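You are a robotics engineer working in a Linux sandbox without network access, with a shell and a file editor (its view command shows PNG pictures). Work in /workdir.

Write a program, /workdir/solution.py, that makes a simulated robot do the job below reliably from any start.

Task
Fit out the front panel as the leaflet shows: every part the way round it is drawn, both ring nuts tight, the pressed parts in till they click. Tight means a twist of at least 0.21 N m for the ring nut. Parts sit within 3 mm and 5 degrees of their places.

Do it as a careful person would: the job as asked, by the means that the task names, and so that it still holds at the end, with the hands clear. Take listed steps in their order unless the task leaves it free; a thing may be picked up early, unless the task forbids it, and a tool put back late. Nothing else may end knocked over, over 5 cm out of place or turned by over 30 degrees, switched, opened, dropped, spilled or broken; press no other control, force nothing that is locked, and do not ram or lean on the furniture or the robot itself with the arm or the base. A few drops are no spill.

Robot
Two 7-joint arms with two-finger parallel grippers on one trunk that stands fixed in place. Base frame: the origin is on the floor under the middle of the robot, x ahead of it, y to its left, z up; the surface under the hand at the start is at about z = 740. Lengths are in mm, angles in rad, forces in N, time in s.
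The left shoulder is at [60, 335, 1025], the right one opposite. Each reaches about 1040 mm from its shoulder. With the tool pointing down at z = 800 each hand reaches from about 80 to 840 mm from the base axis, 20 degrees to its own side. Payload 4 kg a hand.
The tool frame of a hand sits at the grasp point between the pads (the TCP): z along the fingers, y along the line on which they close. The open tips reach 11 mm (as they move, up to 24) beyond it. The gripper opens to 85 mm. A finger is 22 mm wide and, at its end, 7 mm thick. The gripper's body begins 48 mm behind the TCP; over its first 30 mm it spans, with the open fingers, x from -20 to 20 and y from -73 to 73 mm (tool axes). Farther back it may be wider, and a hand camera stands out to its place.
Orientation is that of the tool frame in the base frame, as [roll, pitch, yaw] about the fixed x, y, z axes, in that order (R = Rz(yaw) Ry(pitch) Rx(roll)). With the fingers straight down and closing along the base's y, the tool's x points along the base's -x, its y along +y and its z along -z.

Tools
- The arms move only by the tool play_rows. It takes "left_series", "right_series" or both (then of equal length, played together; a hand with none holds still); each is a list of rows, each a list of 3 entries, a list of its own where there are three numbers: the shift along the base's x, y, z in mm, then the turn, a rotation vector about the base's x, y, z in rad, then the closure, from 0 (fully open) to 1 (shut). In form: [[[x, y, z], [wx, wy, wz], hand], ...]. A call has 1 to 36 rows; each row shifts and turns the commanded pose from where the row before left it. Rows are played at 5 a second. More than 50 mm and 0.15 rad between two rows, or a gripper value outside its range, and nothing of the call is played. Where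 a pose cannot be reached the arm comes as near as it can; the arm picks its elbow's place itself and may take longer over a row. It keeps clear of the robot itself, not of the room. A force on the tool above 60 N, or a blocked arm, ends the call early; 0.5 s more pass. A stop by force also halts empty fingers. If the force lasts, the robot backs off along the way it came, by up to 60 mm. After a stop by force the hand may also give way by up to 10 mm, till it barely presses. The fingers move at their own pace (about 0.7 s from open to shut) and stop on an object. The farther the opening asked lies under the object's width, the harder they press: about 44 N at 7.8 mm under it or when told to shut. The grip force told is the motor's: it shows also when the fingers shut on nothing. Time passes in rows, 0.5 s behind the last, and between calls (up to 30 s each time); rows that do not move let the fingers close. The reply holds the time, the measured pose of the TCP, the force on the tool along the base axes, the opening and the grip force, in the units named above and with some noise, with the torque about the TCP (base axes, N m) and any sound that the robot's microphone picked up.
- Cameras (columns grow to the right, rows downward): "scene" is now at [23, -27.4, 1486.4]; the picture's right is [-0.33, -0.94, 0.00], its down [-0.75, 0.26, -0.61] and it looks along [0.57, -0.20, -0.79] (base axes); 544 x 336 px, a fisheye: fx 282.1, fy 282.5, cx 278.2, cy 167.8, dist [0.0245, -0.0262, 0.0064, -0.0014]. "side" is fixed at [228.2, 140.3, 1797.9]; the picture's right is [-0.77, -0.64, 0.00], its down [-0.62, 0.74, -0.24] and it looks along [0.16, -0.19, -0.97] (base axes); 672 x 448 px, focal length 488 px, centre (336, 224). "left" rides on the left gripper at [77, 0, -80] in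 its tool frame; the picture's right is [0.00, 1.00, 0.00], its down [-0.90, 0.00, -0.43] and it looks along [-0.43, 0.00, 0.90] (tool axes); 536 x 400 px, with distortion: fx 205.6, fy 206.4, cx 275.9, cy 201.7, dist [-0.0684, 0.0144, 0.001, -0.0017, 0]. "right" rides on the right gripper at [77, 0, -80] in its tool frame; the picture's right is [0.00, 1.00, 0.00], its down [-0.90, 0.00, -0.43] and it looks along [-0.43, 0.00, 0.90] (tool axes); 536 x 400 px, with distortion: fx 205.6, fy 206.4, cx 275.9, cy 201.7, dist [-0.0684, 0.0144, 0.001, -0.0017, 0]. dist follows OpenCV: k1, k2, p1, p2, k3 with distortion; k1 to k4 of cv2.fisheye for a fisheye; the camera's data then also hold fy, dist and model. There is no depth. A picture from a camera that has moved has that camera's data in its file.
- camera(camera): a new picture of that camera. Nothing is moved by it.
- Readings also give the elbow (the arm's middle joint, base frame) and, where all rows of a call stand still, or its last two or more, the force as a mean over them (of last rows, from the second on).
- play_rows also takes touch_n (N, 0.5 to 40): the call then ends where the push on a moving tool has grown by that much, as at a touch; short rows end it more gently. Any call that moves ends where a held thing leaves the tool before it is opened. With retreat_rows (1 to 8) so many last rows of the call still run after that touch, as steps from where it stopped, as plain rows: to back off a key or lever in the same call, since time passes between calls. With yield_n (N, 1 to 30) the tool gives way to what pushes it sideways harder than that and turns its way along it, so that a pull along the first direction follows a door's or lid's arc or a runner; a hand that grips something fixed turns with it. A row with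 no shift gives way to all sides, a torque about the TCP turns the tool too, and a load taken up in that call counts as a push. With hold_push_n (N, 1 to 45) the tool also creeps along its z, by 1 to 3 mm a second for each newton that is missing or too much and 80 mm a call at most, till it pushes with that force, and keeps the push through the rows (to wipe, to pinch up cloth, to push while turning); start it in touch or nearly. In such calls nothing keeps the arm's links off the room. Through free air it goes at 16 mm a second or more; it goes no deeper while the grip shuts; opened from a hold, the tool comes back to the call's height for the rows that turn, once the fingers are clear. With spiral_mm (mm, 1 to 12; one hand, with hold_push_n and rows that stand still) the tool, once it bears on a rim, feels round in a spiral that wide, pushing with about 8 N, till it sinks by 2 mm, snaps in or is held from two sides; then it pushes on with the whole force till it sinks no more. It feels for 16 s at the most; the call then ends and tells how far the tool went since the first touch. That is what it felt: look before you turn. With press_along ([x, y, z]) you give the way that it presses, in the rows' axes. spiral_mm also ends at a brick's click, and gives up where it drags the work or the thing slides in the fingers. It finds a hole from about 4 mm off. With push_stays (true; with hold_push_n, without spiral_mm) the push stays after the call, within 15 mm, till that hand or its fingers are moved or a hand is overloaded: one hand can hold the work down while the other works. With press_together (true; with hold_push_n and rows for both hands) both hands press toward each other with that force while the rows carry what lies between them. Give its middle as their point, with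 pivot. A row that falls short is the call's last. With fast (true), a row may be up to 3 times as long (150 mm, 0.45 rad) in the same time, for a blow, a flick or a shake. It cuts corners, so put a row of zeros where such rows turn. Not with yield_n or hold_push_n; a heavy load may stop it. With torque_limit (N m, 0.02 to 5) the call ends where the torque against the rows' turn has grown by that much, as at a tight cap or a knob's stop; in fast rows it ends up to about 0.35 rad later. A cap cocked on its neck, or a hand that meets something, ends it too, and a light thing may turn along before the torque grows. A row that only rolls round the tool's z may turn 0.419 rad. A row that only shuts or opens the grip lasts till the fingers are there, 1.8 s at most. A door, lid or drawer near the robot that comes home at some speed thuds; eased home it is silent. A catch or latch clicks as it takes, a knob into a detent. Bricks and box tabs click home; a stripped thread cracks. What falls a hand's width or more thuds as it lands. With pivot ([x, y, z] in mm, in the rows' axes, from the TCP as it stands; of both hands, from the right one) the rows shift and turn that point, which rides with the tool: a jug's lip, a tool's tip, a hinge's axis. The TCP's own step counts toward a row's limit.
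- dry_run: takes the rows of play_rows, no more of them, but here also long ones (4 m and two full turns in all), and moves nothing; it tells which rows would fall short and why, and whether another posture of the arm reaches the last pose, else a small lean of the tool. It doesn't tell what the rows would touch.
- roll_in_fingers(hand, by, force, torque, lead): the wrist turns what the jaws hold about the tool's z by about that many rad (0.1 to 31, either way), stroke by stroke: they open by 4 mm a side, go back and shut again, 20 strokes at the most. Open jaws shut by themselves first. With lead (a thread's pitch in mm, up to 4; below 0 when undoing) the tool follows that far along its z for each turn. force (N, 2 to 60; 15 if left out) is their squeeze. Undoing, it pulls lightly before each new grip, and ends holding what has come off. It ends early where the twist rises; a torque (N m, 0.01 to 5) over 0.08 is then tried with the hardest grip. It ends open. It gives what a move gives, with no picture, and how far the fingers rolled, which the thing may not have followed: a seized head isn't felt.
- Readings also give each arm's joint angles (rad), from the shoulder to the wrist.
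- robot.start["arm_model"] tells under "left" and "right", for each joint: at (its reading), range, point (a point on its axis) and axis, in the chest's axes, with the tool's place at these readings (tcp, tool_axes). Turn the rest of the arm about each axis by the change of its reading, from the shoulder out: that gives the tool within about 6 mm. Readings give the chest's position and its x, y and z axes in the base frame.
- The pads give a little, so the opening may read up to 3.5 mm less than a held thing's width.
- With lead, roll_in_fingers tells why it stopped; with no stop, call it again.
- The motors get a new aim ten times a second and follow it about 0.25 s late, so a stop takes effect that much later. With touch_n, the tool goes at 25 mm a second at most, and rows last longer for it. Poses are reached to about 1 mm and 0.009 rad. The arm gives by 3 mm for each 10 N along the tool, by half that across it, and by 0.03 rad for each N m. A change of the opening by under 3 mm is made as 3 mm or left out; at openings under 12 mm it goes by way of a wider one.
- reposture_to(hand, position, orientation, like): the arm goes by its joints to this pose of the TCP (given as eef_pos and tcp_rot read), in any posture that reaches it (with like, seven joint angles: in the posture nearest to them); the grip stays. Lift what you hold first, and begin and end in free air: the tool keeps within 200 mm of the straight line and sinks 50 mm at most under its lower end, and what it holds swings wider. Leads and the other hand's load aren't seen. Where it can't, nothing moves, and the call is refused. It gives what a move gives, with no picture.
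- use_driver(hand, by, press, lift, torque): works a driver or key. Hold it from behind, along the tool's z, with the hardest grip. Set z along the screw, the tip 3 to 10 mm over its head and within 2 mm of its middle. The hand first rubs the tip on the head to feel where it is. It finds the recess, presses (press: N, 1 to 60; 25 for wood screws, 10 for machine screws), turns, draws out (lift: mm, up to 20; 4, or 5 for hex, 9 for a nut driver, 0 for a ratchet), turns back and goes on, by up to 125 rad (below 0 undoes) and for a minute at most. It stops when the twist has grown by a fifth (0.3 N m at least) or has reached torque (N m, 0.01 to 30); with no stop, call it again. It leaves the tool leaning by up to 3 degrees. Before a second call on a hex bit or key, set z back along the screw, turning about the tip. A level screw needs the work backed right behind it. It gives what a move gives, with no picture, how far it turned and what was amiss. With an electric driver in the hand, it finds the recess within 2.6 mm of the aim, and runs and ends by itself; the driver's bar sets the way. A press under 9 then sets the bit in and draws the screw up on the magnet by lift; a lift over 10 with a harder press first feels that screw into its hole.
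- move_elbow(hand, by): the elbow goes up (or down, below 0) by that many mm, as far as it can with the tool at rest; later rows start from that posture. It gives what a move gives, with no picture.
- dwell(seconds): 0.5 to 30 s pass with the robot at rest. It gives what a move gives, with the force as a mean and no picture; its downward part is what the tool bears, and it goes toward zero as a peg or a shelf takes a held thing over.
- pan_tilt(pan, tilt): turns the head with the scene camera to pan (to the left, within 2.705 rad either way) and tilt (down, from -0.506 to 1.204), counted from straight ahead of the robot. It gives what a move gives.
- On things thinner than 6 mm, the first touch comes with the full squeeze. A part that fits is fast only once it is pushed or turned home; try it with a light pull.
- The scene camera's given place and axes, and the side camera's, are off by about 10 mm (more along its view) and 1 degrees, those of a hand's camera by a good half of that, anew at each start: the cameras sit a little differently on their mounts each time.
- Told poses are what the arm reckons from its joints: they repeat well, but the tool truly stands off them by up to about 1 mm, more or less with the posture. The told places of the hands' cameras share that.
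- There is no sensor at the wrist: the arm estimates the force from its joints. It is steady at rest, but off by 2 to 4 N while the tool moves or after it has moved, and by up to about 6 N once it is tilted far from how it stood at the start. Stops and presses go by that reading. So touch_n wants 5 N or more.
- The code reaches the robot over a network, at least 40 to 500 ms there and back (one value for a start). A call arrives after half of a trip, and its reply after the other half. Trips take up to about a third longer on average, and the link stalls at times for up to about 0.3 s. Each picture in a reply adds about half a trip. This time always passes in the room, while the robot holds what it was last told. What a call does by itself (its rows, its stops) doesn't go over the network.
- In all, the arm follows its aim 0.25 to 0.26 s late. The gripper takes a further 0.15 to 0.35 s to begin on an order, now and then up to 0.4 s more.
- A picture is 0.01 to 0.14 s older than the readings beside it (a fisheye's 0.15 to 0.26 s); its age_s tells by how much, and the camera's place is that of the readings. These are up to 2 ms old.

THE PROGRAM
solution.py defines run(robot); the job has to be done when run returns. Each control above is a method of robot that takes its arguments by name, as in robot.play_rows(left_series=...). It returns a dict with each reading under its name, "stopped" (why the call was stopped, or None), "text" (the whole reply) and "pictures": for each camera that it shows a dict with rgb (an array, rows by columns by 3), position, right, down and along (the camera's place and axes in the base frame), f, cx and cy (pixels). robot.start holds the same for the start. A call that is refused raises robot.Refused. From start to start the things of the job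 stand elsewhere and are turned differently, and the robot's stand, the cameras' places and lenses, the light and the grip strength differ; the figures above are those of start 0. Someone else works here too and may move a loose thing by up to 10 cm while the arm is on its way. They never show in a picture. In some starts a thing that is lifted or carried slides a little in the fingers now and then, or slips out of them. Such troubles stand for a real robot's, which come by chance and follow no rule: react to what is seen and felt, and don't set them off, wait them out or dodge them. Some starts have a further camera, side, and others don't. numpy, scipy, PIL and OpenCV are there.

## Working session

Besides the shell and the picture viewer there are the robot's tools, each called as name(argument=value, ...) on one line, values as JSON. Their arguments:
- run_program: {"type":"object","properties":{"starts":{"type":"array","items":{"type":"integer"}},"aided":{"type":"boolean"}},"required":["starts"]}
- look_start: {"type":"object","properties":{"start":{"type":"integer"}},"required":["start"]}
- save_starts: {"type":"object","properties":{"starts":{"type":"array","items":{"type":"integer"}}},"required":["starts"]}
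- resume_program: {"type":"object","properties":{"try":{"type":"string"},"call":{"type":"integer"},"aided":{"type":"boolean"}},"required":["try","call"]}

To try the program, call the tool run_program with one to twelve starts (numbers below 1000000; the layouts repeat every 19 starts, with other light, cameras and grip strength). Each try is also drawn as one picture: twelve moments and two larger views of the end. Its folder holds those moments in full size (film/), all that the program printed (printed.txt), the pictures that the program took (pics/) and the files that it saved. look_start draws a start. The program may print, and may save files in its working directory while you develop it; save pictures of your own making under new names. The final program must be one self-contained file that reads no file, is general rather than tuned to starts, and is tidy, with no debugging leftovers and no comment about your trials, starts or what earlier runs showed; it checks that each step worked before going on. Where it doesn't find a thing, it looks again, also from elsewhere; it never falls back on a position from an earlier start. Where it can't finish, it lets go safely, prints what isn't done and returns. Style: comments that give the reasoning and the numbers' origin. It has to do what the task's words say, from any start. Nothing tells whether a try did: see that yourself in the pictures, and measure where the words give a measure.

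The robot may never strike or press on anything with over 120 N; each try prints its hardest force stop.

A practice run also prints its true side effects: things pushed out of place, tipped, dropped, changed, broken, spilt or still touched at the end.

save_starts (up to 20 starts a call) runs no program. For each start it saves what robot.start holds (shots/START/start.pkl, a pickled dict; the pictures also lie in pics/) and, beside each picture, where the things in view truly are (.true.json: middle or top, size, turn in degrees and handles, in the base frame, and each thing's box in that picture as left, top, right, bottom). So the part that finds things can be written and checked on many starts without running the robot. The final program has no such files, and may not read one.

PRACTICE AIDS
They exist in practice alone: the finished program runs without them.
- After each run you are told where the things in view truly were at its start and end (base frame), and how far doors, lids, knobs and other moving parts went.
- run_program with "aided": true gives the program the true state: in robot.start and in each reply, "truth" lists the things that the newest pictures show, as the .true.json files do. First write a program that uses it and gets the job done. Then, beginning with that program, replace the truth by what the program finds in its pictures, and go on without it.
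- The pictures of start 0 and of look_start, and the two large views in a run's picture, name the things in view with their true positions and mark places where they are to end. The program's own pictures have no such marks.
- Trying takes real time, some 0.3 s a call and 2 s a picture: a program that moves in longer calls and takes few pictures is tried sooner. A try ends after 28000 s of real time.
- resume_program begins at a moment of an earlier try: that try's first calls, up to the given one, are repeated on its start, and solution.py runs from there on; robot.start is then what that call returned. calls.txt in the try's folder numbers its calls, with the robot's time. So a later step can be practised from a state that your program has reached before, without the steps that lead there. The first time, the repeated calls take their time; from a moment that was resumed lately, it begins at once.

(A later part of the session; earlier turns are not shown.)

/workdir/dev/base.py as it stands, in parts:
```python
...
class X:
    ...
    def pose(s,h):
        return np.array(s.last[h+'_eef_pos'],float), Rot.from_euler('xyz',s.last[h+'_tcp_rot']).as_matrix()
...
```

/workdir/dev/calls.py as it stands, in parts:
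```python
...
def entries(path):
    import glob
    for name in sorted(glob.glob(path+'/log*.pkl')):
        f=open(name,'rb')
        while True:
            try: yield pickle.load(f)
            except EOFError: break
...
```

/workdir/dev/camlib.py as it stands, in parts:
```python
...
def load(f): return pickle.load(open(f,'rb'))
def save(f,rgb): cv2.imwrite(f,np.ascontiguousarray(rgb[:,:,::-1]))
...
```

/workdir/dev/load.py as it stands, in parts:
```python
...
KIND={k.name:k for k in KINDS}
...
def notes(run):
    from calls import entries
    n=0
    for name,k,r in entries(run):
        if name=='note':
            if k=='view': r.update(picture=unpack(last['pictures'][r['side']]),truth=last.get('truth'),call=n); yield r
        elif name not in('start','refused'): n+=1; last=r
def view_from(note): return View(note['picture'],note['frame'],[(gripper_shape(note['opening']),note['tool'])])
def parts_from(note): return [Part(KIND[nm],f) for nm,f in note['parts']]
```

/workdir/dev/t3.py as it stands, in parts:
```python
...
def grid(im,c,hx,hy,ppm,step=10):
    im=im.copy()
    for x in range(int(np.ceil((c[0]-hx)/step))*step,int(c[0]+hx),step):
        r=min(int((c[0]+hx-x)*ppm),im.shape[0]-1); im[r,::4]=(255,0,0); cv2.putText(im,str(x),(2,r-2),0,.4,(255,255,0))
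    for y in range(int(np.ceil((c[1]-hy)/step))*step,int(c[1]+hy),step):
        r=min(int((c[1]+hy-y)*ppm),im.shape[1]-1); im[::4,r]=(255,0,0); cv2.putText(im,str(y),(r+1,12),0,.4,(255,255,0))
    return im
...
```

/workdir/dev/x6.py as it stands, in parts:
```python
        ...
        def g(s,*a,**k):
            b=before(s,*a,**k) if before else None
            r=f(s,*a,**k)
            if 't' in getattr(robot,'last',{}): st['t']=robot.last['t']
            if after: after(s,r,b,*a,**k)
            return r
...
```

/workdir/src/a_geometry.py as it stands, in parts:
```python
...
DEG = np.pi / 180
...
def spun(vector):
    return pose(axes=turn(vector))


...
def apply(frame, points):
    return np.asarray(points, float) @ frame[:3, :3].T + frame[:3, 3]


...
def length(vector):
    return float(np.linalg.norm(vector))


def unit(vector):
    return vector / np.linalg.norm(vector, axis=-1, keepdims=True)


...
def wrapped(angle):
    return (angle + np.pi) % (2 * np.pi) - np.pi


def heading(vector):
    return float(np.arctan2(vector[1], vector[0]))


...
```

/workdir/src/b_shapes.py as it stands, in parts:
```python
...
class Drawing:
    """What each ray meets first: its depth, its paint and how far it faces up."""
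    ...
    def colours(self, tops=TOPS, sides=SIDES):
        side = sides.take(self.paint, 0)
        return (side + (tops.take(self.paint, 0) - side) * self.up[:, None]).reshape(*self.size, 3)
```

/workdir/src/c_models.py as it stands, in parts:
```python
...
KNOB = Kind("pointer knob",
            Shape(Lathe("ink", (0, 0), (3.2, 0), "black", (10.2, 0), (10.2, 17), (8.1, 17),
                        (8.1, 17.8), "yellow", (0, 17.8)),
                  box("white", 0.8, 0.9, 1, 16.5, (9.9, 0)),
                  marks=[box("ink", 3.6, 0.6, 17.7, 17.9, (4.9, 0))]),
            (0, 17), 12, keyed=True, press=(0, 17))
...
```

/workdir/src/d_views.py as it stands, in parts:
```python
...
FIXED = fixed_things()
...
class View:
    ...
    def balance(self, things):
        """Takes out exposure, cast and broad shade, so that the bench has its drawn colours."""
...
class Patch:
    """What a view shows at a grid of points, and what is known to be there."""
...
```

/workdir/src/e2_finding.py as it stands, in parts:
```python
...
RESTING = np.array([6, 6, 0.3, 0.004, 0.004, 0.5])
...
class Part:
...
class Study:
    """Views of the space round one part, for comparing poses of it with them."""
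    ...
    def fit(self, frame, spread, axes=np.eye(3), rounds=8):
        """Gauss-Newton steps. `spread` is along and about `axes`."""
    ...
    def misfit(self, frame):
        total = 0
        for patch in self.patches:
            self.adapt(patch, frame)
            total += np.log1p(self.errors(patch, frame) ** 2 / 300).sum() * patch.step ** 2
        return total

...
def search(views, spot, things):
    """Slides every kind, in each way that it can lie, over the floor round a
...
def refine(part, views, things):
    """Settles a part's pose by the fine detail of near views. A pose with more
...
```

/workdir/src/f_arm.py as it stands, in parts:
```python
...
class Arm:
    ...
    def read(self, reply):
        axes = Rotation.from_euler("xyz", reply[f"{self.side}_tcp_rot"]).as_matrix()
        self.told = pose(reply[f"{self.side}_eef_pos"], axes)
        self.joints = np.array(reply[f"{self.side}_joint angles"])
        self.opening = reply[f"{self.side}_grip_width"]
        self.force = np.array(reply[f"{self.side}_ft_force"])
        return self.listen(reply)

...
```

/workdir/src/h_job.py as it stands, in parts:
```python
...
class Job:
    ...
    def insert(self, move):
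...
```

```bash
cd /workdir; ls runs/016_start23; for s in 23 32; do echo == $s; grep -A200 "see white scale" runs/016_start$s/trace.txt | cut -c1-150; done
```

```text
calls.txt
film
film.png
log.pkl
pics
printed.txt
solution.py
trace.txt
== 23
[1910  367 c814] see white scale ring at [  85.6 -145.2    0. ] tilt 0 yaw -0.1 b 0.81 TRUE d[ 1.6 -0.2  0. ] tilt 0 yaw 0.0
[1910  369 c814]   fit r  o42 0/0>0/0 drop 0.0 cost 0.82 
[1942  369 c823]   picked: refit [-0.5  0.1  0. ] w 32.0/32.0
[1942  370 c827]   held d [-0.7 -0.1 -0.1] turn [ 0.2 -0.4 -0.8] reg [-1.   0.8 -0. ]  TRUE d[-1.2  0.8 -1.1] tilt 0 yaw -14.0
[1960  370 c832]   spiral [-2.5  1.2 -6.6] stopped in row 3 (right hand): it sank and bears again, or is held from two sides; the commanded pose is no
[1960  370 c832]   let go at [-1.9  1.4  0.4] F [3.2 1.8 0.1]
[1967  373 c841] see white scale ring at [40.2 42.3 29.8] tilt 0 yaw -24.7 b 0.40 TRUE d[ 0.2 -0.7  0.8] tilt 0 yaw -25.0
[1967  375 c841]   fit r  o42 30/-22>30/3 drop 0.1 cost 1.25 
[1994  376 c850]   picked: refit [-0.2 -0.   0. ] w 32.0/32.0
[1994  376 c852]   held d [ 0.5 -0.1  0.1] turn [-0.2  0.5  0.6] reg [-0.5 -0.1  0.1]  TRUE d[0.4 0.1 1.2] tilt 0 yaw -1.0
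[2011  376 c857]   spiral [-1.3 -2.  -0.3] stopped in row 3 (right hand): it sank and bears again, or is held from two sides; the commanded pose is no
[2011  376 c857]   let go at [-0.3 -1.3  2.9] F [ 2.6 -0.2 -0.3]
[2021  380 c867] see white scale ring at [40.  41.5 29.7] tilt 0 yaw -0.2 b 0.41 TRUE d[-0.   0.5  0.7] tilt 0 yaw 0.0
[2056  380 c883]   pressed 10:37.4 15:37.3 20:37.3 25:37.2 30:37.1 35:36.1* 1:36.2
[2064  388 c892] see blue scale ring at [  85.1 -215.3    0. ] tilt 0 yaw 0.1 b 0.95 TRUE d[ 0.1 -0.3  0. ] tilt 0 yaw 0.0
[2064  389 c892]   fit r  o42 0/-23>0/-23 drop 0.0 cost 0.51 
[2091  389 c900]   picked: refit [ 0.2 -0.  -0. ] w 29.4/32.0
[2091  390 c903]   held d [-0.6  0.1 -0.1] turn [-0.2 -0.1  0.3] reg [-0.2  0.7 -0.2]  TRUE d[0.5 0.5 0.9] tilt 0 yaw 0.0
[2091  390 c907]   let go at [0.5 0.4 1.4] F [0.4 2.  3.7]
[2112  393 c916] see blue scale ring at [ 40.3 -41.6  29.6] tilt 0 yaw -0.2 b 0.49 TRUE d[0.3 0.4 0.6] tilt 0 yaw 0.0
[2144  393 c931]   pressed 10:37.1 15:37.0 20:36.9 25:36.8 30:36.0* 1:36.3
[2151  444 c940] see pointer knob at [ -31.7 -380.4  -15.1] tilt 0 yaw -120.0 b 0.79 TRUE d[ 0.2 -0.6  0.8] tilt 0 yaw 241.0
[2151  446 c940]   fit r  o30 15/-95>15/25 drop 0.0 cost 0.40 
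[2204  446 c949]   picked: refit [-0.1  0.1  0. ] w 19.8/20.4
[2204  446 c953]   held d [-0.3  0.2 -0. ] turn [ 0.  -0.1 -0.1] reg [-0.4  0.1 -0.3]  TRUE d[ 0.1 -0.6  0.4] tilt 0 yaw 1.0
[2204  446 c957]   let go at [0.2 0.2 1.6] F [ 0.4 -1.4  4.2]
[2228  450 c967] see pointer knob at [39.9 42.2 37.8] tilt 0 yaw 0.5 b 0.47 TRUE d[ 0.1 -0.8  0.7] tilt 0 yaw 1.0
[2251  450 c976]   pressed 10:54.2 15:53.0*
[2261  457 c986] see pointer knob at [-147.6 -182.5   -0. ] tilt 0 yaw 125.5 b 0.74 TRUE d[ 1.3 -0.3  0.9] tilt 0 yaw 123.0
[2261  458 c986]   fit r  o30 0/112>0/-14 drop 0.0 cost 0.19 
[2290  458 c995]   picked: refit [-0.2  0.5 -0. ] w 19.5/20.4
[2290  458 c999]   held d [-0.8  0.1 -0.1] turn [-0.1 -0.1 -0.1] reg [-0.5 -0.  -0.3]  TRUE d[ 0.6 -0.8  0.1] tilt 0 yaw 1.0
[2290  458 c1003]   let go at [0.4 0.  1.5] F [ 2.  -0.9  3.9]
[2314  462 c1012] see pointer knob at [ 40.7 -41.8  37.8] tilt 0 yaw 1.0 b 0.43 TRUE d[ 1.  -0.8  0.7] tilt 0 yaw 0.0
[2341  462 c1023]   pressed 10:54.3 15:54.2 20:54.1 25:53.2*
The panel is fitted out.
== 32
[1627  318 c742] see white scale ring at [  67.3 -126.7    0. ] tilt 0 yaw 34.2 b 0.81 TRUE d[ 0.3 -0.7  0. ] tilt 0 yaw 34.0
[1627  319 c742]   fit r  o42 0/58>0/24 drop 0.0 cost 0.53 
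[1663  319 c751]   picked: refit [-0.4 -0.1  0. ] w 29.6/32.0
[1663  320 c754]   held d [-1.4  0.2 -0.2] turn [ 0.  -0.5 -1. ] reg [-0.4  0.4 -0.1]  TRUE d[-1.8 -1.3 -2.2] tilt 0 yaw 1.0
[1678  320 c759]   spiral [-0.2 -0.9 -6. ] stopped in row 3 (right hand): it sank and bears again, or is held from two sides; the commanded pose is no
[1678  320 c759]   let go at [-1.2 -0.6 -0.6] F [-1.4  1.5  1.1]
[1687  324 c770] see white scale ring at [40.4 41.9 29.6] tilt 0 yaw 0.1 b 0.40 TRUE d[ 0.4 -0.1  0.6] tilt 0 yaw 0.0
[1710  324 c781]   pressed 10:36.1* 1:36.0
[1716  334 c789] see blue scale ring at [  84.9 -215.1    0. ] tilt 0 yaw 0.1 b 0.91 TRUE d[ 0.9 -1.1  0. ] tilt 0 yaw 0.0
[1716  335 c789]   fit r  o42 0/156>0/156 drop 0.0 cost 0.48 
[1748  335 c798]   picked: refit [0.3 0.4 0. ] w 29.6/32.0
[1748  336 c801]   held d [ 0.2 -0.   0. ] turn [0.  0.1 1.7] reg [-0.4  0.3 -0.3]  TRUE d[ 0.2 -0.7  0.4] tilt 1 yaw -2.0
[1748  336 c805]   let go at [0.3 0.1 1.3] F [-1.3  2.1  4.1]
[1765  340 c814] see blue scale ring at [ 40.4 -41.7  29.4] tilt 0 yaw -0.0 b 0.51 TRUE d[ 0.4 -0.7  0.4] tilt 0 yaw 0.0
[1796  340 c829]   pressed 10:36.7 15:36.6 20:36.5 25:36.5 30:35.5* 1:35.9
[1802  348 c838] see pointer knob at [-169.8 -112.8   -0.1] tilt 0 yaw 147.5 b 0.67 TRUE d[ 1.  -0.7  0.8] tilt 0 yaw 147.0
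[1802  349 c838]   fit r  o30 0/-45>0/167 drop 0.0 cost 0.24 
[1836  349 c848]   picked: refit [-0.3 -0.2  0. ] w 19.5/20.4
[1836  350 c854]   held d [-1.5  0.1 -0.3] turn [-0.  -1.1  0.3] reg [-0.3  0.1 -0.6]  TRUE d[ 0.7 -0.8  0.2] tilt 0 yaw 1.0
[1836  350 c858]   let go at [0.3 0.4 1. ] F [-0.3  1.3  2.7]
[1866  353 c867] see pointer knob at [40.  42.  37.5] tilt 0 yaw 0.4 b 0.50 TRUE d[ 0.2 -1.   0.4] tilt 0 yaw 2.0
[1887  353 c876]   pressed 10:53.9 15:53.0*
[1898  365 c885] see pointer knob at [-146.9  -52.    -0.1] tilt 0 yaw 38.3 b 0.67 TRUE d[ 0.2 -0.8  0.8] tilt 0 yaw 39.0
[1898  365 c885]   fit r  o30 0/-157>0/165 drop 0.0 cost 0.03 
[1934  365 c895]   picked: refit [-0.2  0.1 -0. ] w 19.5/20.4
[1934  366 c899]   held d [ 0.8 -0.   0.2] turn [ 0.  -1.   1.6] reg [-0.1  0.1  0.1]  TRUE d[-0.5  0.4  1.3] tilt 1 yaw 0.0
[1934  366 c903]   let go at [-0.   0.3  1.8] F [-1.5  3.1  5.6]
[1952  369 c912] see pointer knob at [ 40.4 -42.1  36.9] tilt 0 yaw 0.5 b 0.49 TRUE d[ 0.6 -0.1 -0.2] tilt 0 yaw 2.0
[1973  369 c921]   pressed 10:54.1 15:52.8*
The panel is fitted out.
```

```bash
cd /workdir && for s in 20 23 24 28 29 30; do echo == $s; grep -B4 -A1 "looking again" runs/016_start$s/trace.txt | cut -c1-150; done; grep -c REFUSED runs/016*/trace.txt
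```

```text
== 20
[ 814  176 c259]   tight True
[ 818  179 c266] see ring nut at [-71.8 -40.2  36.7] tilt 0 yaw -96.1 b 0.53 TRUE d[ 0.2 -0.2 -0.3] tilt 0 yaw 6.0
[ 818  194 c273] see dust cap at [-171.1    5.1    8. ] tilt 90 yaw -143.0 b 0.70 TRUE d[-0.1 -0.9 -0. ] tilt 90 yaw 72.0
[ 818  194 c273]   fit r  o26 55/127>35/129 drop 4.0 cost 2.88 
dust cap: there is no clear way for the hand; looking again
[ 818  208 c284] see dust cap at [-171.2    5.1    8. ] tilt 90 yaw -142.9 b 0.69 TRUE d[-0.2 -0.9 -0. ] tilt 90 yaw 72.0
[ 818  209 c284]   fit r  o26 55/-53>35/-53 drop 4.0 cost 3.23 
dust cap: there is no clear way for the hand; looking again
[ 818  216 c295] see dust cap at [-171.     5.2    7.9] tilt 90 yaw -142.6 b 0.71 TRUE d[-0.  -0.8 -0.1] tilt 90 yaw 72.0
--
[1282  264 c464]   held d [1.  0.1 0.2] turn [-0.5 -0.8  0. ] reg [-0.1  0.1 -0.1]  TRUE d[-0.1  1.   4.9] tilt 1 yaw 0.0
[1323  264 c469]   spiral [ 0.7 -0.  -1.8] None
[1323  265 c473]   held d [0.1 0.8 0.1] turn [-0.4 -1.  -0.5] reg [-0.7  0.6 -0.2]  TRUE d[-0.6  0.4  4. ] tilt 1 yaw 1.0
[1353  265 c478]   spiral [-0.   2.3 -0.8] None
vent louvre: the part does not go in; looking again
[1353  265 c485]   let go at [ 86.7 221.8 -18.6] F [-1.7  0.5  1. ]
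--
[2149  369 c823]   picked: refit [-0. -0. -0.] w 12.4/13.0
[2149  369 c829]   held d [-0.5  0.3 -0.1] turn [-0.1  1.2  0.7] reg [-0.   0.1  0.1]  TRUE d[ 1.6 -0.3 -0.1] tilt 0 yaw -1.0
[2149  369 c833]   let go at [-0.9 -0.3  8. ] F [-2.4 -1.3  0.6]
[2185  372 c843] see yellow lamp at [ 79.8 -51.9  15. ] tilt 0 yaw -154.7 b 0.61 TRUE d[0.8 0.1 1. ] tilt 0 yaw -2.0
yellow lamp: it did not click; looking again
[2230  374 c867] see yellow lamp at [ 79.5 -52.   15.2] tilt 0 yaw -157.8 b 0.62 TRUE d[0.5 1.  1.2] tilt 0 yaw -2.0
== 23
[ 357  141 c153]   let go at [-0.2  0.1 -0.4] F [-1.2  1.6  1. ]
[ 375  143 c162] see red insulating ring at [-71.9 -40.1  28. ] tilt 0 yaw -110.5 b 0.89 TRUE d[ 0.1 -0.1  0.5] tilt 0 yaw -4.0
[ 375  152 c174] see ring nut at [ -74.5 -285.1    0. ] tilt 0 yaw -60.6 b 0.82 TRUE d[ 0.5 -0.1  0. ] tilt 0 yaw 0.0
[ 375  153 c174]   fit r  o38 0/-90>0/-89 drop 0.0 cost 0.11 
ring nut: the part left the fingers; looking again
[ 450  153 c185]   let go at [  -1.9 -325.    -7.2] F [0.5 1.7 0.5]
--
[1186  266 c462]   held d [-1.5  0.3 -0.2] turn [ 0.  -0.4 -0.3] reg [-0.3  0.3 -0. ]  TRUE d[ 0.  -1.6  0.4] tilt 1 yaw 0.0
[1224  266 c467]   spiral [-0.5  1.7 -2.3] None
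[1224  266 c472]   held d [-0.1 -0.  -0. ] turn [ 0.2 -1.5 -0.4] reg [ 0.2 -0.3 -0.1]  TRUE d[0.1 1.7 4.5] tilt 2 yaw 1.0
[1253  266 c477]   spiral [ 0.7  0.6 -0.8] None
vent louvre: the part does not go in; looking again
[1253  266 c484]   let go at [ 90.  297.  -17.3] F [ 1.3 -0.6 -0.4]
== 24
[ 837  222 c332]   pressed 10:60.0 15:59.9 20:59.8 25:59.7 30:58.8*
[ 844  229 c341] see dust cap at [-167.5  335.    -7.1] tilt 90 yaw -162.3 b 0.42 TRUE d[ 0.5 -0.  -0.1] tilt 90 yaw 19.0
[ 844  231 c341]   shift l  o26 15/109>15/60 drop 0.0 cost 0.96 [-145.  261.]
[ 881  232 c352]   picked: refit [ 0.2 -0.1 -0. ] w 15.8/16.0
dust cap: the part left the fingers; looking again
[ 881  232 c354]   let go at [-1.6  7.4 50.6] F [1.1 0.5 0.6]
== 28
[1073  255 c458] see rocker switch at [-129.2  281.7    7.3] tilt 85 yaw 102.0 b 0.64 TRUE d[-0.2 -0.3  0.3] tilt 85 yaw 102.0
[1073  255 c458]   stand r  o31 37/-168>48/90 drop 0.0 cost 2.29 [ 60. 230.]
[ REFUSED 463 reposture_to it found no way there; nothing moved
[ REFUSED 470 reposture_to it found no way there; nothing moved
rocker switch: a move fell short; looking again
[1073  263 c481] see rocker switch at [-129.1  281.8    7.3] tilt 85 yaw 101.7 b 0.82 TRUE d[-0.1 -0.2  0.3] tilt 85 yaw 102.0
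[1073  263 c481]   stand r  o31 45/12>40/-90 drop 0.0 cost 2.61 [ 60. 230.]
[ REFUSED 486 reposture_to it found no way there; nothing moved
[ REFUSED 493 reposture_to it found no way there; nothing moved
rocker switch: a move fell short; looking again
[1073  271 c504] see rocker switch at [-128.9  282.     7.2] tilt 85 yaw 101.8 b 0.78 TRUE d[ 0.1 -0.   0.2] tilt 85 yaw 102.0
[1073  271 c504]   stand r  o31 37/-168>48/90 drop 0.0 cost 4.33 [ 60. 230.]
[ REFUSED 509 reposture_to it found no way there; nothing moved
[ REFUSED 516 reposture_to it found no way there; nothing moved
rocker switch: a move fell short; looking again
[1073  277 c527] see rocker switch at [-129.   281.9    7.3] tilt 85 yaw 101.6 b 0.77 TRUE d[ 0.  -0.1  0.3] tilt 85 yaw 102.0
== 29
[ 730  165 c261]   tight True
[ 733  167 c268] see ring nut at [-71.9 -40.1  36.4] tilt 0 yaw -59.3 b 0.66 TRUE d[ 0.1 -0.1 -0.6] tilt 0 yaw -5.0
[ 733  180 c278] see dust cap at [-56.  305.    7.9] tilt 90 yaw 25.5 b 0.76 TRUE d[ 0.   0.  -0.1] tilt 90 yaw 200.0
[ 733  185 c278]   shift l ROUGH o31 0/25>0/-90 drop 0.0 cost 1.69 [ 80. 150.]
dust cap: the part is no longer where it was; looking again
[ 799  193 c299] see dust cap at [-58.8 378.7  -7.1] tilt 90 yaw -169.1 b 0.42 TRUE d[ 0.2 -0.3 -0.1] tilt 90 yaw 11.0
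--
[1230  274 c511]   pressed 10:60.3 15:60.2 20:59.1*
[1230  305 c521] see vent louvre at [ 67.9 264.6  -0.3] tilt 0 yaw 178.7 b 0.68 TRUE d[-0.1  0.6 -0.3] tilt 0 yaw 179.0
[1230  305 c521]   fit l  o66 0/-91>0/90 drop 0.0 cost 0.54 
[1291  305 c529]   picked: refit [-0.2 -0.3 -0. ] w 56.0/56.0
vent louvre: the part left the fingers; looking again
[1291  306 c530]   let go at [ 77.9 264.2  48. ] F [ 0.1  0.5 -1.1]
--
[1429  330 c604]   let go at [-0.5  0.3  0.7] F [-1.4  0.1  0.8]
[1446  337 c615] see rocker switch at [ 73.9 261.6   7.3] tilt 85 yaw 6.5 b 0.86 TRUE d[-0.1 -0.4  0.3] tilt 85 yaw 7.0
[1446  337 c615]   stand l  o31 55/97>30/90 drop 0.0 cost 1.49 [ 70. 260.]
[1474  338 c626]   picked: refit [-0.1 -0.4  0. ] w 21.1/21.0
rocker switch: the part left the fingers; looking again
[1474  338 c630]   let go at [-5.9  1.2 44.7] F [-0.7 -0.7  0.3]
[1492  351 c646] see rocker switch at [ 18.9 245.5  10.5] tilt 85 yaw 23.9 b 0.70 TRUE d[-0.1 -0.5  0.5] tilt 85 yaw 24.0
[1492  352 c646]   shift l ROUGH o38 15/-36>15/-30 drop 0.0 cost 3.03 [ 72. 237.]
rocker switch: stopped in row 1 (left hand): the force on the tool passed its limit at 60 N (the readings are from after the stop); the commanded pose
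[1538  359 c664] see rocker switch at [ 24.8 249.   10.4] tilt 85 yaw -2.9 b 0.62 TRUE d[-0.2  0.   0.4] tilt 85 yaw -4.0
== 30
[1442  315 c621]   picked: refit [0.3 0.  0. ] w 12.5/13.0
[1442  316 c627]   held d [-0.6 -0.4 -0. ] turn [-0.   0.4  0.3] reg [0. 0. 0.]  TRUE d[ 0.3 -0.7  1.2] tilt 1 yaw 121.0
[1442  316 c631]   let go at [-0.  -0.3  8.7] F [-2.6 -1.1  0.6]
[1475  318 c642] see green lamp at [ 79.6 -25.7  15.3] tilt 0 yaw 112.0 b 0.51 TRUE d[-0.3 -0.7  1.3] tilt 0 yaw 123.0
green lamp: it did not click; looking again
[1513  321 c666] see green lamp at [ 79.7 -25.5  15.5] tilt 0 yaw 135.2 b 0.53 TRUE d[-0.3  0.5  1.5] tilt 0 yaw 123.0
runs/016_start20/trace.txt:0
runs/016_start23/trace.txt:1
runs/016_start24/trace.txt:0
runs/016_start25/trace.txt:0
runs/016_start26/trace.txt:0
runs/016_start28/trace.txt:6
runs/016_start29/trace.txt:0
runs/016_start30/trace.txt:0
runs/016_start32/trace.txt:0
runs/016_start33/trace.txt:5
runs/016_start34/trace.txt:0
runs/016_start36/trace.txt:3
```

```bash
cd /workdir && cat > dev/t27.py <<'EOF'
import sys,glob,numpy as np; sys.path.insert(0,'dev')
from calls import entries
for run in sys.argv[1:]:
    n=0; last={}; out=[]; P=None
    for name,k,r in entries(run):
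        if name in('note','start','refused'): continue
        n+=1
        for t in r.get('truth') or []:
            if t['name']=='panel plate': P=np.array(t['centre'])
            if P is not None and ('scale' in t['name'] or 'knob' in t['name']):
                c=np.array(t['centre'])-P
                if abs(c[0]-40)<3 and abs(abs(c[1])-42)<3 and c[2]<22:
                    key=t['name'][:4]+'LR'[int(c[1]<0)]; v=(t['yaw']+90,t['centre'][2])
                    if last.get(key)!=v: out.append('%d:%s %s/%s'%(n,key,v[0],v[1])); last[key]=v
    print(run[-7:],' '.join(out))
EOF
python dev/t27.py runs/016_start*; python dev/calls.py runs/016_start23 996 1024 | cut -c1-190
```

```text
start20 906:whitL 1.0/788.0 923:whitL 0.0/788.0 924:whitL 1.0/788.0 928:whitL 1.0/787.0 961:blueR -1.0/788.0 976:blueR 0.0/788.0 977:blueR 1.0/788.0 982:blueR 1.0/787.0 1014:poinL 5.0/801.0 1037:poinL 2.0/801.0 1056:poinL 2.0/800.0 1087:poinR 7.0/801.0 1104:poinR 6.0/801.0 1111:poinR 0.0/801.0 1131:poinR 0.0/800.0
start23 831:whitL -15.0/795.0 832:whitL -25.0/788.0 849:whitL -26.0/788.0 856:whitL 0.0/788.0 857:whitL 0.0/789.0 858:whitL 0.0/788.0 879:whitL 0.0/787.0 907:blueR 0.0/788.0 922:blueR 5.0/788.0 923:blueR 6.0/788.0 927:blueR 6.0/787.0 957:poinL 1.0/801.0 975:poinL 1.0/800.0 1003:poinR 0.0/801.0 1018:poinR 1.0/801.0 1022:poinR 1.0/800.0
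start24 757:whitL 0.0/788.0 777:whitL 0.0/787.0 807:blueR 0.0/794.0 808:blueR 0.0/788.0 826:blueR -1.0/788.0 828:blueR -1.0/787.0 863:poinL 0.0/801.0 883:poinL -1.0/801.0 884:poinL -1.0/800.0 915:poinR -2.0/801.0 933:poinR -4.0/801.0 940:poinR 0.0/801.0 959:poinR 0.0/800.0
start25 766:whitL 0.0/788.0 781:whitL -1.0/788.0 786:whitL -1.0/787.0 814:blueR 0.0/788.0 835:blueR 0.0/787.0 869:blueR 1.0/787.0 869:poinL 1.0/801.0 886:blueR 0.0/787.0 887:poinL 1.0/800.0 914:blueR 1.0/787.0 914:poinR 0.0/801.0 929:poinR -1.0/801.0 934:poinR -1.0/800.0
start26 844:whitL 0.0/788.0 863:whitL 0.0/787.0 892:blueR 0.0/788.0 912:blueR 0.0/787.0 944:poinL 0.0/801.0 962:poinL 0.0/800.0 989:poinR -1.0/801.0 990:poinR -2.0/801.0 1008:poinR -2.0/800.0
start28 850:whitL 1.0/794.0 851:whitL 0.0/788.0 873:whitL 0.0/787.0 907:blueR 0.0/788.0 922:blueR 1.0/788.0 925:blueR 1.0/787.0 954:poinL 2.0/801.0 970:poinL 3.0/801.0 973:poinL 3.0/800.0 1005:poinR 0.0/801.0 1023:poinR 0.0/800.0
start29 953:whitL 0.0/788.0 954:whitL 1.0/788.0 973:whitL 1.0/787.0 1003:blueR 0.0/788.0 1021:blueR 0.0/787.0 1058:poinL -2.0/801.0 1076:poinL -2.0/800.0 1103:poinR 3.0/801.0 1122:poinR 3.0/800.0
start30 786:whitL 0.0/788.0 804:whitL 2.0/788.0 807:whitL 2.0/787.0 834:blueR 0.0/788.0 854:blueR 0.0/787.0 885:poinL 0.0/801.0 903:poinL 0.0/800.0 930:poinR 3.0/801.0 948:poinR 3.0/800.0
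start32 758:whitL 0.0/794.0 759:whitL 0.0/788.0 776:whitL -1.0/788.0 777:whitL -3.0/787.0 805:blueR 0.0/788.0 820:blueR 1.0/788.0 821:blueR 3.0/788.0 825:blueR 3.0/787.0 858:poinL 2.0/801.0 875:poinL 2.0/800.0 903:poinR 3.0/801.0 904:poinR 2.0/801.0 920:poinR 2.0/800.0
start33 777:whitL 0.0/788.0 793:whitL 1.0/788.0 796:whitL 1.0/787.0 823:blueR 0.0/788.0 842:blueR 0.0/787.0 873:poinL 2.0/801.0 892:poinL 2.0/800.0 919:poinR 1.0/801.0 937:poinR 1.0/800.0
start34 757:whitL 0.0/794.0 758:whitL 0.0/789.0 759:whitL 0.0/788.0 773:whitL 1.0/788.0 778:whitL 1.0/787.0 806:blueR 0.0/788.0 821:blueR -1.0/788.0 824:blueR -1.0/787.0 852:poinL 1.0/801.0 870:poinL 1.0/800.0 903:poinR -3.0/801.0 921:poinR -3.0/800.0
start36 785:whitL 1.0/788.0 802:whitL 0.0/788.0 805:whitL 0.0/787.0 833:blueR 0.0/788.0 848:blueR 1.0/788.0 854:blueR 2.0/787.0 855:blueR 1.0/787.0 882:poinL 0.0/801.0 898:poinL -1.0/801.0 900:poinL -1.0/800.0 929:poinR 0.0/801.0 950:poinR 0.0/800.0
996 play_r r 2x[ 0.   0.  11.3] c1.00 {} -> [ 400.3 -140.4  835.3] F [ 1.1  0.4 -1.5] w 19.5    
997 repost r  -> [494.2 -70.9 837.8] F [ 0.7  0.5 -1.2] w 19.5    
998 repost r  -> [587.7  -1.2 841.7] F [ 3.9  0.  -1.2] w 19.5    
999 camera {'camera': 'right'} 
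1000 play_r r 4x[ 0.4 -0.1 -1.1] c1.00 {'touch_n': 7} -> [589.8  -1.6 836.9] F [2.3 2.9 0.3] w 19.5    
1001 play_r r 2x[-0.2  0.1 -1.2] c1.00 {'touch_n': 7} -> [589.1  -1.7 835.1] F [ 3.1 -0.1 -1.5] w 19.5    
1002 play_r r 3x[ 0.1  0.1 -1. ] c1.00 {'touch_n': 7} -> [589.5  -1.8 831.3] F [0.3 1.8 0.6] w 19.5    
1003 play_r r 10x[ 0.   0.  -1.4] c1.00 {'touch_n': 7} -> [589.8  -1.4 820. ] F [ 2.  -0.9  3.9] w 19.5    
1004 play_r r 1x[0. 0. 0.] c0.70 {} -> [589.9  -1.6 818.1] F [ 1.9 -1.1  0.5] w 25.6    
1005 play_r r 7x[-0. -0.  5.] c0.70 {} -> [589.8  -1.2 852.9] F [ 1.7  0.1 -2.9] w 25.6    
1006 repost r  -> [523.9  33.2 843.5] F [ 1.8  1.9 -1.8] w 25.6    
1007 play_r r 1x[0. 0. 0.] c0.00 {} -> [524.1  33.1 843.3] F [ 1.9  1.9 -1.8] w 85.1    
1008 camera {'camera': 'right'} 
1009 play_r r 4x[ -0.1 -17.4  -0.1] c0.00 {} -> [523.7 -36.1 843.5] F [ 2.4  2.1 -1.3] w 85.1    
1010 camera {'camera': 'right'} 
1011 play_r r 4x[14.9  8.6 -0.1] c0.00 {} -> [582.8  -1.1 842.5] F [ 2.5  0.  -2.2] w 85.1    
1012 camera {'camera': 'right'} 
1013 play_r r 2x[ 3.  -0.2 17.4] c0.00 {} -> [588.7  -2.3 877.3] F [ 3.3  1.5 -0.4] w 85.1    
1014 camera {'camera': 'right'} 
1015 play_r r 1x[0. 0. 0.] c1.00 {} -> [588.6  -2.1 877. ] F [ 3.3  1.5 -0.4] w 0.0    
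1016 play_r r 8x[ 0.   0.1 -3.6] c1.00 {'touch_n': 7} -> [588.8  -1.5 848. ] F [1.8 1.5 0.3] w 0.0    
1017 play_r r 4x[ 0.   0.  -1.5] c1.00 {'touch_n': 7} -> [588.8  -0.8 842.5] F [ 2.8 -1.  -0.5] w 0.0    
1018 play_r r 13x[ 0.  -0.  -1.4] c1.00 {'touch_n': 7} -> [589.5  -0.6 833.6] F [2.7 0.1 0.1] w 0.0  stopped in row 12 (right hand): the force on the tool changed by as mu  
1019 play_r r 5x[0. 0. 0.] c1.00 {'hold_push_n': 10} -> [589.5  -0.6 833.3] F [-0.2 -0.1  9. ] w 0.0    
1020 play_r r 5x[0. 0. 0.] c1.00 {'hold_push_n': 15} -> [589.5  -0.6 833.2] F [-2.3 -1.2 14.7] w 0.0    
1021 play_r r 5x[0. 0. 0.] c1.00 {'hold_push_n': 20} -> [589.6  -0.5 833.1] F [-4.  -2.4 20.4] w 0.0    
1022 play_r r 5x[0. 0. 0.] c1.00 {'hold_push_n': 25} -> [589.5  -0.3 832.2] F [-5.5 -3.5 25.2] w 0.0 snap   
1023 play_r r 7x[-0.  -0.   7.9] c1.00 {} -> [589.1  -1.4 870. ] F [ 2.   1.9 -1.4] w 0.0    
1024 repost r  -> [ 522.9 -124.1  965.6] F [ 2.7  2.1 -1. ] w 0.0    
```

```bash
cd /workdir && python dev/calls.py runs/016_start23 917 931 | cut -c1-170; cat > dev/t28.py <<'EOF'
import sys,glob,numpy as np; sys.path.insert(0,'dev')
from calls import entries
from scipy.spatial.transform import Rotation as R
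np.set_printoptions(suppress=True,precision=1,linewidth=200)
for run in sys.argv[1:]:
    L=[(name,k,r) for name,k,r in entries(run) if name not in('note','start','refused')]
    for i,(name,k,r) in enumerate(L):
        if name=='play_rows' and k.get('hold_push_n')==10 and 'spiral_mm' not in k:
            s='left' if 'left_series' in k else 'right'
            if not 13<r[s+'_grip_width']<18: continue
            M=R.from_euler('xyz',r[s+'_tcp_rot']).as_matrix(); p=np.array(r[s+'_eef_pos']); o=''
            def yaw(r):
                t=min((t for t in r['truth'] if 'scale' in t['name']),key=lambda t:np.linalg.norm(np.array(t['centre'])-p)); return t['yaw']+90
            for j in (i-2,i-1,i,i+1):
                q=L[j][2]; Q=R.from_euler('xyz',q[s+'_tcp_rot']).as_matrix()
                o+=' | %s %s y%.0f'%(((np.array(q[s+'_eef_pos'])-p)@M)[:2],(R.from_matrix(M.T@Q).as_rotvec()*57.3)[2].round(1),yaw(q))
            sh=np.array([60,335*(1 if s=='left' else -1)]); d=p[:2]-sh
            print(run[-2:],s[0],'tilt',(M[2,:2]*57.3),'x-radial %4.0f'%((np.arctan2(M[1,0],M[0,0])-np.arctan2(d[1],d[0]))*57.3%180),o)
EOF
python dev/t28.py runs/016_start*
```

```text
917 play_r r 1x[ 4.3 -2.7 17.7] c0.00 {} -> [588.3  -1.7 860.5] F [ 1.8  2.  -1.1] w 85.1    
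918 camera {'camera': 'right'} 
919 play_r r 1x[0. 0. 0.] c0.82 {} -> [588.6  -1.6 860.5] F [ 1.8  2.1 -1.1] w 14.4    
920 play_r r 8x[-0.  -0.  -3.7] c0.82 {'touch_n': 7} -> [588.8  -1.7 831.4] F [ 3.8  0.  -0.2] w 14.4    
921 play_r r 4x[-0.1 -0.1 -1.6] c0.82 {'touch_n': 7} -> [587.9  -2.  824.8] F [ 3.5  1.8 -0.1] w 14.4    
922 play_r r 12x[ 0.   0.  -1.5] c0.82 {'touch_n': 7} -> [588.3  -1.3 816.8] F [ 0.2  2.1 -0.3] w 14.4  stopped in row 9 (right hand): the force on the tool changed by as
923 play_r r 5x[0. 0. 0.] c0.82 {'hold_push_n': 10} -> [588.8  -0.3 816.5] F [ 1.1  1.8 10.4] w 14.7    
924 play_r r 5x[0. 0. 0.] c0.82 {'hold_push_n': 15} -> [588.9  -0.2 816.4] F [-0.9 -0.3 15. ] w 14.7    
925 play_r r 5x[0. 0. 0.] c0.82 {'hold_push_n': 20} -> [588.9  -0.1 816.3] F [-2.8 -1.6 20.8] w 14.7    
926 play_r r 5x[0. 0. 0.] c0.82 {'hold_push_n': 25} -> [589.   -0.1 816.2] F [-4.  -1.5 24.9] w 15.4    
927 play_r r 5x[0. 0. 0.] c0.82 {'hold_push_n': 30} -> [588.9   0.1 815.4] F [-6.4 -3.7 30.2] w 15.4 snap   
928 play_r r 5x[0. 0. 0.] c0.82 {'hold_push_n': 1} -> [588.4  -0.7 815.7] F [2.8 2.7 0.7] w 14.4    
929 play_r r 1x[-0.   0.   1.5] c0.82 {} -> [588.3  -2.1 816. ] F [ 2.3  1.4 -1.5] w 14.4    
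930 play_r r 1x[0. 0. 0.] c0.73 {} -> [588.3  -1.8 816.2] F [ 2.3  2.1 -1.6] w 23.7    
931 play_r r 7x[-0.   0.   7.9] c0.73 {} -> [588.3  -1.7 871.9] F [ 2.6  0.2 -0.9] w 23.7    
20 l tilt [-0.1  0.3] x-radial   58  | [-0.4 -1.2] 0.5 y1 | [-0.3 -0.5] 0.5 y0 | [0. 0.] 0.0 y1 | [-0.1  0.1] 0.0 y1
20 r tilt [ 0.3 -0.3] x-radial  115  | [0.3 1.6] 0.0 y-1 | [-0.2  1.6] 0.0 y0 | [0. 0.] 0.0 y1 | [ 0.  -0.1] 0.0 y1
23 r tilt [ 0.  -0.1] x-radial  142  | [-0.8  0.5] 0.5 y0 | [ 0. -0.] 0.0 y0 | [0. 0.] 0.0 y0 | [-0.1 -0.1] -0.0 y0
23 r tilt [ 0.5 -0.4] x-radial  117  | [0.2 1.9] 0.0 y0 | [0.1 1.1] 0.0 y5 | [0. 0.] 0.0 y6 | [ 0.  -0.1] -0.0 y6
24 l tilt [ 0.3 -0.4] x-radial   26  | [ 0.1 -1.1] 0.5 y0 | [-0.1 -0.4] 0.5 y0 | [0. 0.] 0.0 y0 | [-0.  0.] 0.0 y0
24 l tilt [-0.1 -0.1] x-radial   34  | [0.4 0.6] -0.0 y0 | [-0.   0.1] -0.0 y0 | [0. 0.] 0.0 y0 | [ 0.  -0.1] -0.0 y0
25 r tilt [0.1 0.1] x-radial  148  | [-0.5  0.4] -0.5 y0 | [-0.3  0.3] -0.0 y-1 | [0. 0.] 0.0 y-1 | [-0.  -0.1] 0.0 y-1
25 r tilt [-0.3 -0.1] x-radial  157  | [ 1.  -0.2] -0.0 y0 | [ 0.2 -0.2] -0.0 y0 | [0. 0.] 0.0 y0 | [0.  0.2] -0.1 y0
26 r tilt [-0.1  0. ] x-radial  144  | [ 0.7 -0.4] 0.0 y0 | [0.1 0. ] 0.0 y0 | [0. 0.] 0.0 y0 | [-0.2  0.1] 0.0 y0
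26 r tilt [0.1 0.1] x-radial  151  | [-0.4 -0.2] 0.1 y0 | [-0.3 -0. ] 0.1 y0 | [0. 0.] 0.0 y0 | [ 0.  -0.1] 0.0 y0
28 l tilt [0.  0.1] x-radial   31  | [0.8 0.8] -0.0 y0 | [0.3 0.3] 0.1 y0 | [0. 0.] 0.0 y0 | [ 0.1 -0.2] 0.0 y0
28 r tilt [ 0.1 -0.5] x-radial  112  | [0.7 0. ] 0.0 y0 | [-0.2  0.4] 0.0 y1 | [0. 0.] 0.0 y1 | [-0.  0.] 0.0 y1
29 l tilt [ 0.3 -0.1] x-radial   31  | [-0.9 -0.3] -0.0 y1 | [-0.1 -0.1] 0.0 y1 | [0. 0.] 0.0 y1 | [-0.   0.1] -0.0 y1
29 l tilt [-0.3 -0.2] x-radial   38  | [0.8 0.5] 0.1 y0 | [-0.1 -0. ] 0.1 y0 | [0. 0.] 0.0 y0 | [-0.1  0. ] 0.0 y0
30 r tilt [ 0.4 -0. ] x-radial  172  | [-1.3  0.4] -0.0 y0 | [-1.3  0.1] -0.0 y0 | [0. 0.] 0.0 y2 | [0. 0.] 0.0 y2
30 r tilt [ 0.5 -0.4] x-radial  119  | [0.1 1.8] 0.0 y0 | [-0.3  1. ] 0.0 y0 | [0. 0.] 0.0 y0 | [-0.1 -0.1] 0.0 y0
32 r tilt [0.3 0.3] x-radial  173  | [-0.7  1.8] 0.1 y0 | [-1.3  0.3] -0.0 y-1 | [0. 0.] 0.0 y-3 | [-1.1  0.3] 0.1 y-3
32 r tilt [-0.5  0.2] x-radial  119  | [-0.5 -2.5] 0.0 y0 | [ 0.4 -1.1] 0.1 y1 | [0. 0.] 0.0 y3 | [ 0. -0.] -0.0 y3
33 r tilt [ 0.2 -0.2] x-radial  151  | [-1.6  0.7] 0.0 y0 | [-0.4  0.4] 0.0 y0 | [0. 0.] 0.0 y1 | [0.1 0. ] 0.0 y1
33 r tilt [0.1 0.1] x-radial  159  | [-1.3 -0.1] -0.5 y0 | [-0.2  0.2] -0.0 y0 | [0. 0.] 0.0 y0 | [-0.  -0.1] 0.0 y0
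34 r tilt [ 0.4 -0.2] x-radial  129  | [-0.1  0.5] 0.5 y0 | [-0.2  0.2] 0.1 y1 | [0. 0.] 0.0 y1 | [-0.  -0.1] 0.0 y1
34 r tilt [0.1 0.2] x-radial  134  | [-0.1  0.6] -0.5 y0 | [0.  0.1] -0.0 y-1 | [0. 0.] 0.0 y-1 | [ 0.1 -0.1] 0.0 y-1
36 r tilt [0.2 0.2] x-radial  175  | [-0.6  0.2] -0.0 y1 | [-0.   0.2] 0.0 y0 | [0. 0.] 0.0 y0 | [-0. -0.] 0.0 y0
36 r tilt [-0.3  0.3] x-radial  122  | [ 1.2 -1.5] 0.5 y0 | [-0.2 -0.5] 0.0 y1 | [0. 0.] 0.0 y1 | [-0.1  0.2] 0.0 y1
```

```bash
cd /workdir && python - <<'EOF'
import re,glob,numpy as np
for nm in ('pointer knob','scale ring'):
  E={True:[],False:[]}
  for f in sorted(glob.glob('runs/01[46]*/trace.txt')):
    for l in open(f):
        m=re.search(r'see .*'+nm+r' at \[(.*?)\] tilt 0 yaw (\S+) .* tilt 0 yaw (\S+)',l)
        if m:
            p=np.array(m.group(1).split(),float); E[bool(p[2]>20)].append((float(m.group(2))-float(m.group(3))+180)%360-180)
  for k,e in E.items(): e=np.array(e); print(nm,'seated' if k else 'loose',len(e),'mean %.2f sd %.2f'%(e.mean(),e.std()),np.sort(e).round(1))
EOF
cat > dev/t29.py <<'EOF'
# collect seated / loose knob view triples with truth
exec(open('dev/load.py').read())
out=[]
for run in sorted(glob.glob('runs/016_start*')):
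    ns=[n for n in notes(run) if n['step']>=13]
    for i,n in enumerate(ns[:-2]):
        if all(m['why']=='find' for m in ns[i:i+3]) and (i==0 or ns[i-1]['why']!='find') and n['step']<15:
            parts=parts_from(n); p=next((q for q in parts[n['step']:] if q.kind is KNOB),None)
            P=[np.r_[t['centre'][:2],755.] for m in ns for t in m['truth'] if t['name']=='panel plate'][0]
            T=[t for t in ns[i+2]['truth'] if t['name']=='pointer knob']
            if p is None or not T: continue
            t=min(T,key=lambda t:length(np.array(t['centre'])-P-p.middle))
            if t['tilt']<2 and length(np.array(t['centre'])-P-p.middle)<5:
                out.append(dict(run=run,call=n['call'],notes=ns[i:i+3],frame=p.frame,others=[(q.kind.name,q.frame) for q in parts if q is not p],yaw=t['yaw']+90))
print(len(out)); 
for o in out:
    for n in o['notes']: n.pop('truth')
pickle.dump(out[:28],open('dev/knobs0.pkl','wb')); pickle.dump(out[28:],open('dev/knobs1.pkl','wb'))
EOF
OMP_NUM_THREADS=1 python dev/t29.py; ls -la dev/knobs*
```

```text
pointer knob seated 32 mean -0.61 sd 1.12 [-2.7 -2.6 -2.3 -2.  -1.6 -1.5 -1.5 -1.5 -1.4 -1.4 -1.4 -1.  -1.  -1.
 -0.9 -0.8 -0.7 -0.5 -0.5 -0.2 -0.1 -0.1  0.   0.1  0.2  0.5  0.5  0.8
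  0.8  1.   1.5  1.8]
pointer knob loose 29 mean -0.09 sd 1.46 [-2.8 -1.8 -1.7 -1.6 -1.6 -1.6 -1.5 -1.5 -1.3 -1.1 -1.  -1.  -1.  -0.7
 -0.2 -0.1  0.3  0.5  0.7  1.3  1.3  1.3  1.4  1.5  1.5  1.7  1.8  2.2
  2.5]
scale ring seated 32 mean -0.04 sd 0.23 [-0.5 -0.4 -0.4 -0.4 -0.3 -0.2 -0.2 -0.2 -0.2 -0.2 -0.1 -0.1 -0.1 -0.1
 -0.1 -0.1 -0.1  0.   0.   0.   0.   0.   0.1  0.1  0.2  0.2  0.2  0.2
  0.3  0.3  0.4  0.4]
scale ring loose 30 mean -0.00 sd 0.18 [-0.4 -0.3 -0.3 -0.2 -0.2 -0.2 -0.1 -0.1 -0.1 -0.1  0.   0.   0.   0.
  0.   0.   0.   0.   0.   0.1  0.1  0.1  0.1  0.1  0.1  0.2  0.2  0.2
  0.4  0.4]
51
-rw-r--r-- 1 agent agent 54346352 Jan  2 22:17 dev/knobs0.pkl
-rw-r--r-- 1 agent agent 44642068 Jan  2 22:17 dev/knobs1.pkl
```

```bash
cd /workdir && cat > dev/t30.py <<'EOF'
exec(open('dev/load.py').read())
K=pickle.load(open('dev/knobs0.pkl','rb'))+pickle.load(open('dev/knobs1.pkl','rb')); acc=[]; rows=[]
for o in K[::int(sys.argv[1])]:
    things=FIXED+[(KIND[n].shape,f) for n,f in o['others']]; views=[view_from(n) for n in o['notes']]
    p=Part(KNOB,o['frame'])
    for v in views: v.balance(things+[(KNOB.shape,p.frame)])
    if p.tilt>.1: continue
    refine(p,views,things); st=Study(p,views,things,True); e=wrapped(heading(p.frame[:,0])-o['yaw']*DEG)/DEG
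    f=p.frame@spun(-Z*e*DEG); A=np.arange(-6,6.1,1.5); m=np.array([st.misfit(f@spun(Z*a*DEG)) for a in A]); c=np.polyfit(A,m,2)
    per=[]
    for v in views:
        s1=Study(p,[v],things,True); g=s1.fit(f,RESTING,rounds=12); per.append(wrapped(heading(g[:,0])-o['yaw']*DEG)/DEG)
        pts=apply(g@spun(-Z*per[-1]*DEG),grid(Z*17.8,13,.1)); acc.append(Patch(v,pts,[]).seen)
    print(o['run'][-2:],o['call'],'z %.0f'%p.frame[2,3],'err %.1f'%e,'scan %.1f'%(-c[1]/2/c[0]),np.round(per,1),(m-m.min()).round(),flush=True)
    rows.append((e,-c[1]/2/c[0],np.mean(per)))
print(np.mean(rows,0),np.std(rows,0))
d=Drawing(Z*500,unit(grid(Z*17.8,13,.1)-Z*500),[(KNOB.shape,pose())]).colours()
save('v/a.png',np.clip(np.vstack([np.hstack([np.mean(acc,0),d]+acc[:3]),np.hstack(acc[3:8]),np.hstack(acc[8:13])]),0,255).astype('u1'))
EOF
OMP_NUM_THREADS=1 python dev/t30.py 2
```

```text
20 991 z -0 err 0.2 scan 0.6 [-1.5  3.   0.1] [288. 215. 127.  38.   0.  14.  67. 131. 207.]
20 1042 z 38 err -2.5 scan -1.3 [-0.3 -2.8 -5.5] [113.  78.  44.   6.   0.  53. 124. 185. 236.]
20 1092 z 37 err -3.2 scan -4.7 [-0.9 -1.5 -8.8] [ 40.  11.   0.  20.  76. 143. 202. 261. 312.]
23 936 z -15 err -0.7 scan -1.8 [-0.5  0.5 -3.4] [147.  75.  20.   0.  40. 113. 185. 256. 321.]
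23 982 z -0 err 2.4 scan 2.8 [0.9 1.5 7.4] [277. 226. 172. 112.  42.   3.   0.  31.  81.]
24 842 z -0 err 1.8 scan 1.6 [ 2.9 -2.4  3.9] [189. 149.  95.  54.  16.   0.   8.  38.  90.]
24 894 z -0 err -2.2 scan -3.4 [-3.2 -1.1 -5.6] [ 61.  26.   0.   5.  56. 122. 195. 255. 302.]
24 945 z 38 err 0.3 scan -0.1 [-0.7  2.8 -0.4] [425. 304. 158.  22.   0.  67. 188. 316. 428.]
25 874 z 38 err -1.1 scan -0.7 [ 3.1 -2.9 -3.2] [ 90.  50.  12.   0.   3.  16.  50.  83. 130.]
25 919 z 37 err 0.9 scan 0.5 [-2.2  3.4  1. ] [198. 146.  89.  40.   1.   0.  25.  88. 167.]
26 949 z 37 err 0.4 scan 0.5 [-2.1  3.   1.1] [322. 244. 149.  45.   0.   3.  71. 166. 258.]
26 994 z 37 err 1.7 scan 3.2 [ 3.  -1.1  4. ] [206. 154.  94.  56.  44.  26.  11.   0.  38.]
28 959 z 37 err -1.6 scan -0.5 [ 2.3 -2.9 -2.3] [112.  62.  24.   0.   7.  29.  56.  92. 142.]
28 1010 z 37 err -0.2 scan -0.2 [-2.2  2.6 -0.2] [280. 188.  92.  11.   0.  61. 133. 210. 284.]
29 1063 z 37 err 0.9 scan 0.8 [-1.4  4.3  1.4] [339. 254. 168.  75.   9.   0.  44. 138. 227.]
29 1108 z 37 err -1.5 scan -0.8 [ 1.7 -3.  -1.7] [ 95.  39.  10.   0.   3.  18.  48.  94. 147.]
30 890 z 37 err 0.3 scan 0.1 [-3.1  4.1  0.2] [253. 188. 109.  41.   0.  27.  92. 174. 248.]
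30 935 z 37 err -2.1 scan -2.3 [ 1.  -2.8 -4.9] [ 37.   7.   0.   2.   5.  31.  76. 118. 163.]
32 863 z 38 err -1.2 scan -1.1 [ 2.5 -3.1 -3.1] [ 99.  56.   2.   0.  29.  47.  74. 113. 157.]
32 908 z 37 err -1.5 scan -1.9 [ 2.6 -2.  -3.1] [ 58.  21.   0.  25.  32.  37.  61. 102. 160.]
33 878 z 37 err -0.9 scan -1.1 [ 2.6 -3.  -1.9] [100.  57.   5.   0.  19.  44.  69. 120. 172.]
33 924 z 37 err -0.4 scan -2.1 [ 3.1 -1.5 -2.5] [ 60.  27.   0.  20.  44.  54.  67.  84. 122.]
34 857 z 38 err -0.2 scan 0.3 [ 3.5 -3.  -0.1] [125.  91.  48.  16.   0.   3.  30.  72. 112.]
34 908 z 37 err 1.5 scan 3.0 [ 1.9 -0.9  3.3] [188. 137.  91.  48.  32.  17.   0.   9.  33.]
36 887 z 37 err -0.3 scan 0.3 [-3.4  2.6  0.5] [222. 156. 102.  58.  12.   0.  41. 130. 214.]
36 935 z 37 err -1.5 scan -1.0 [-2.7  1.3 -1.1] [185.  99.  26.   0.  18.  49. 139. 222. 297.]
[-0.42 -0.35 -0.3 ] [1.4  1.79 1.59]
```

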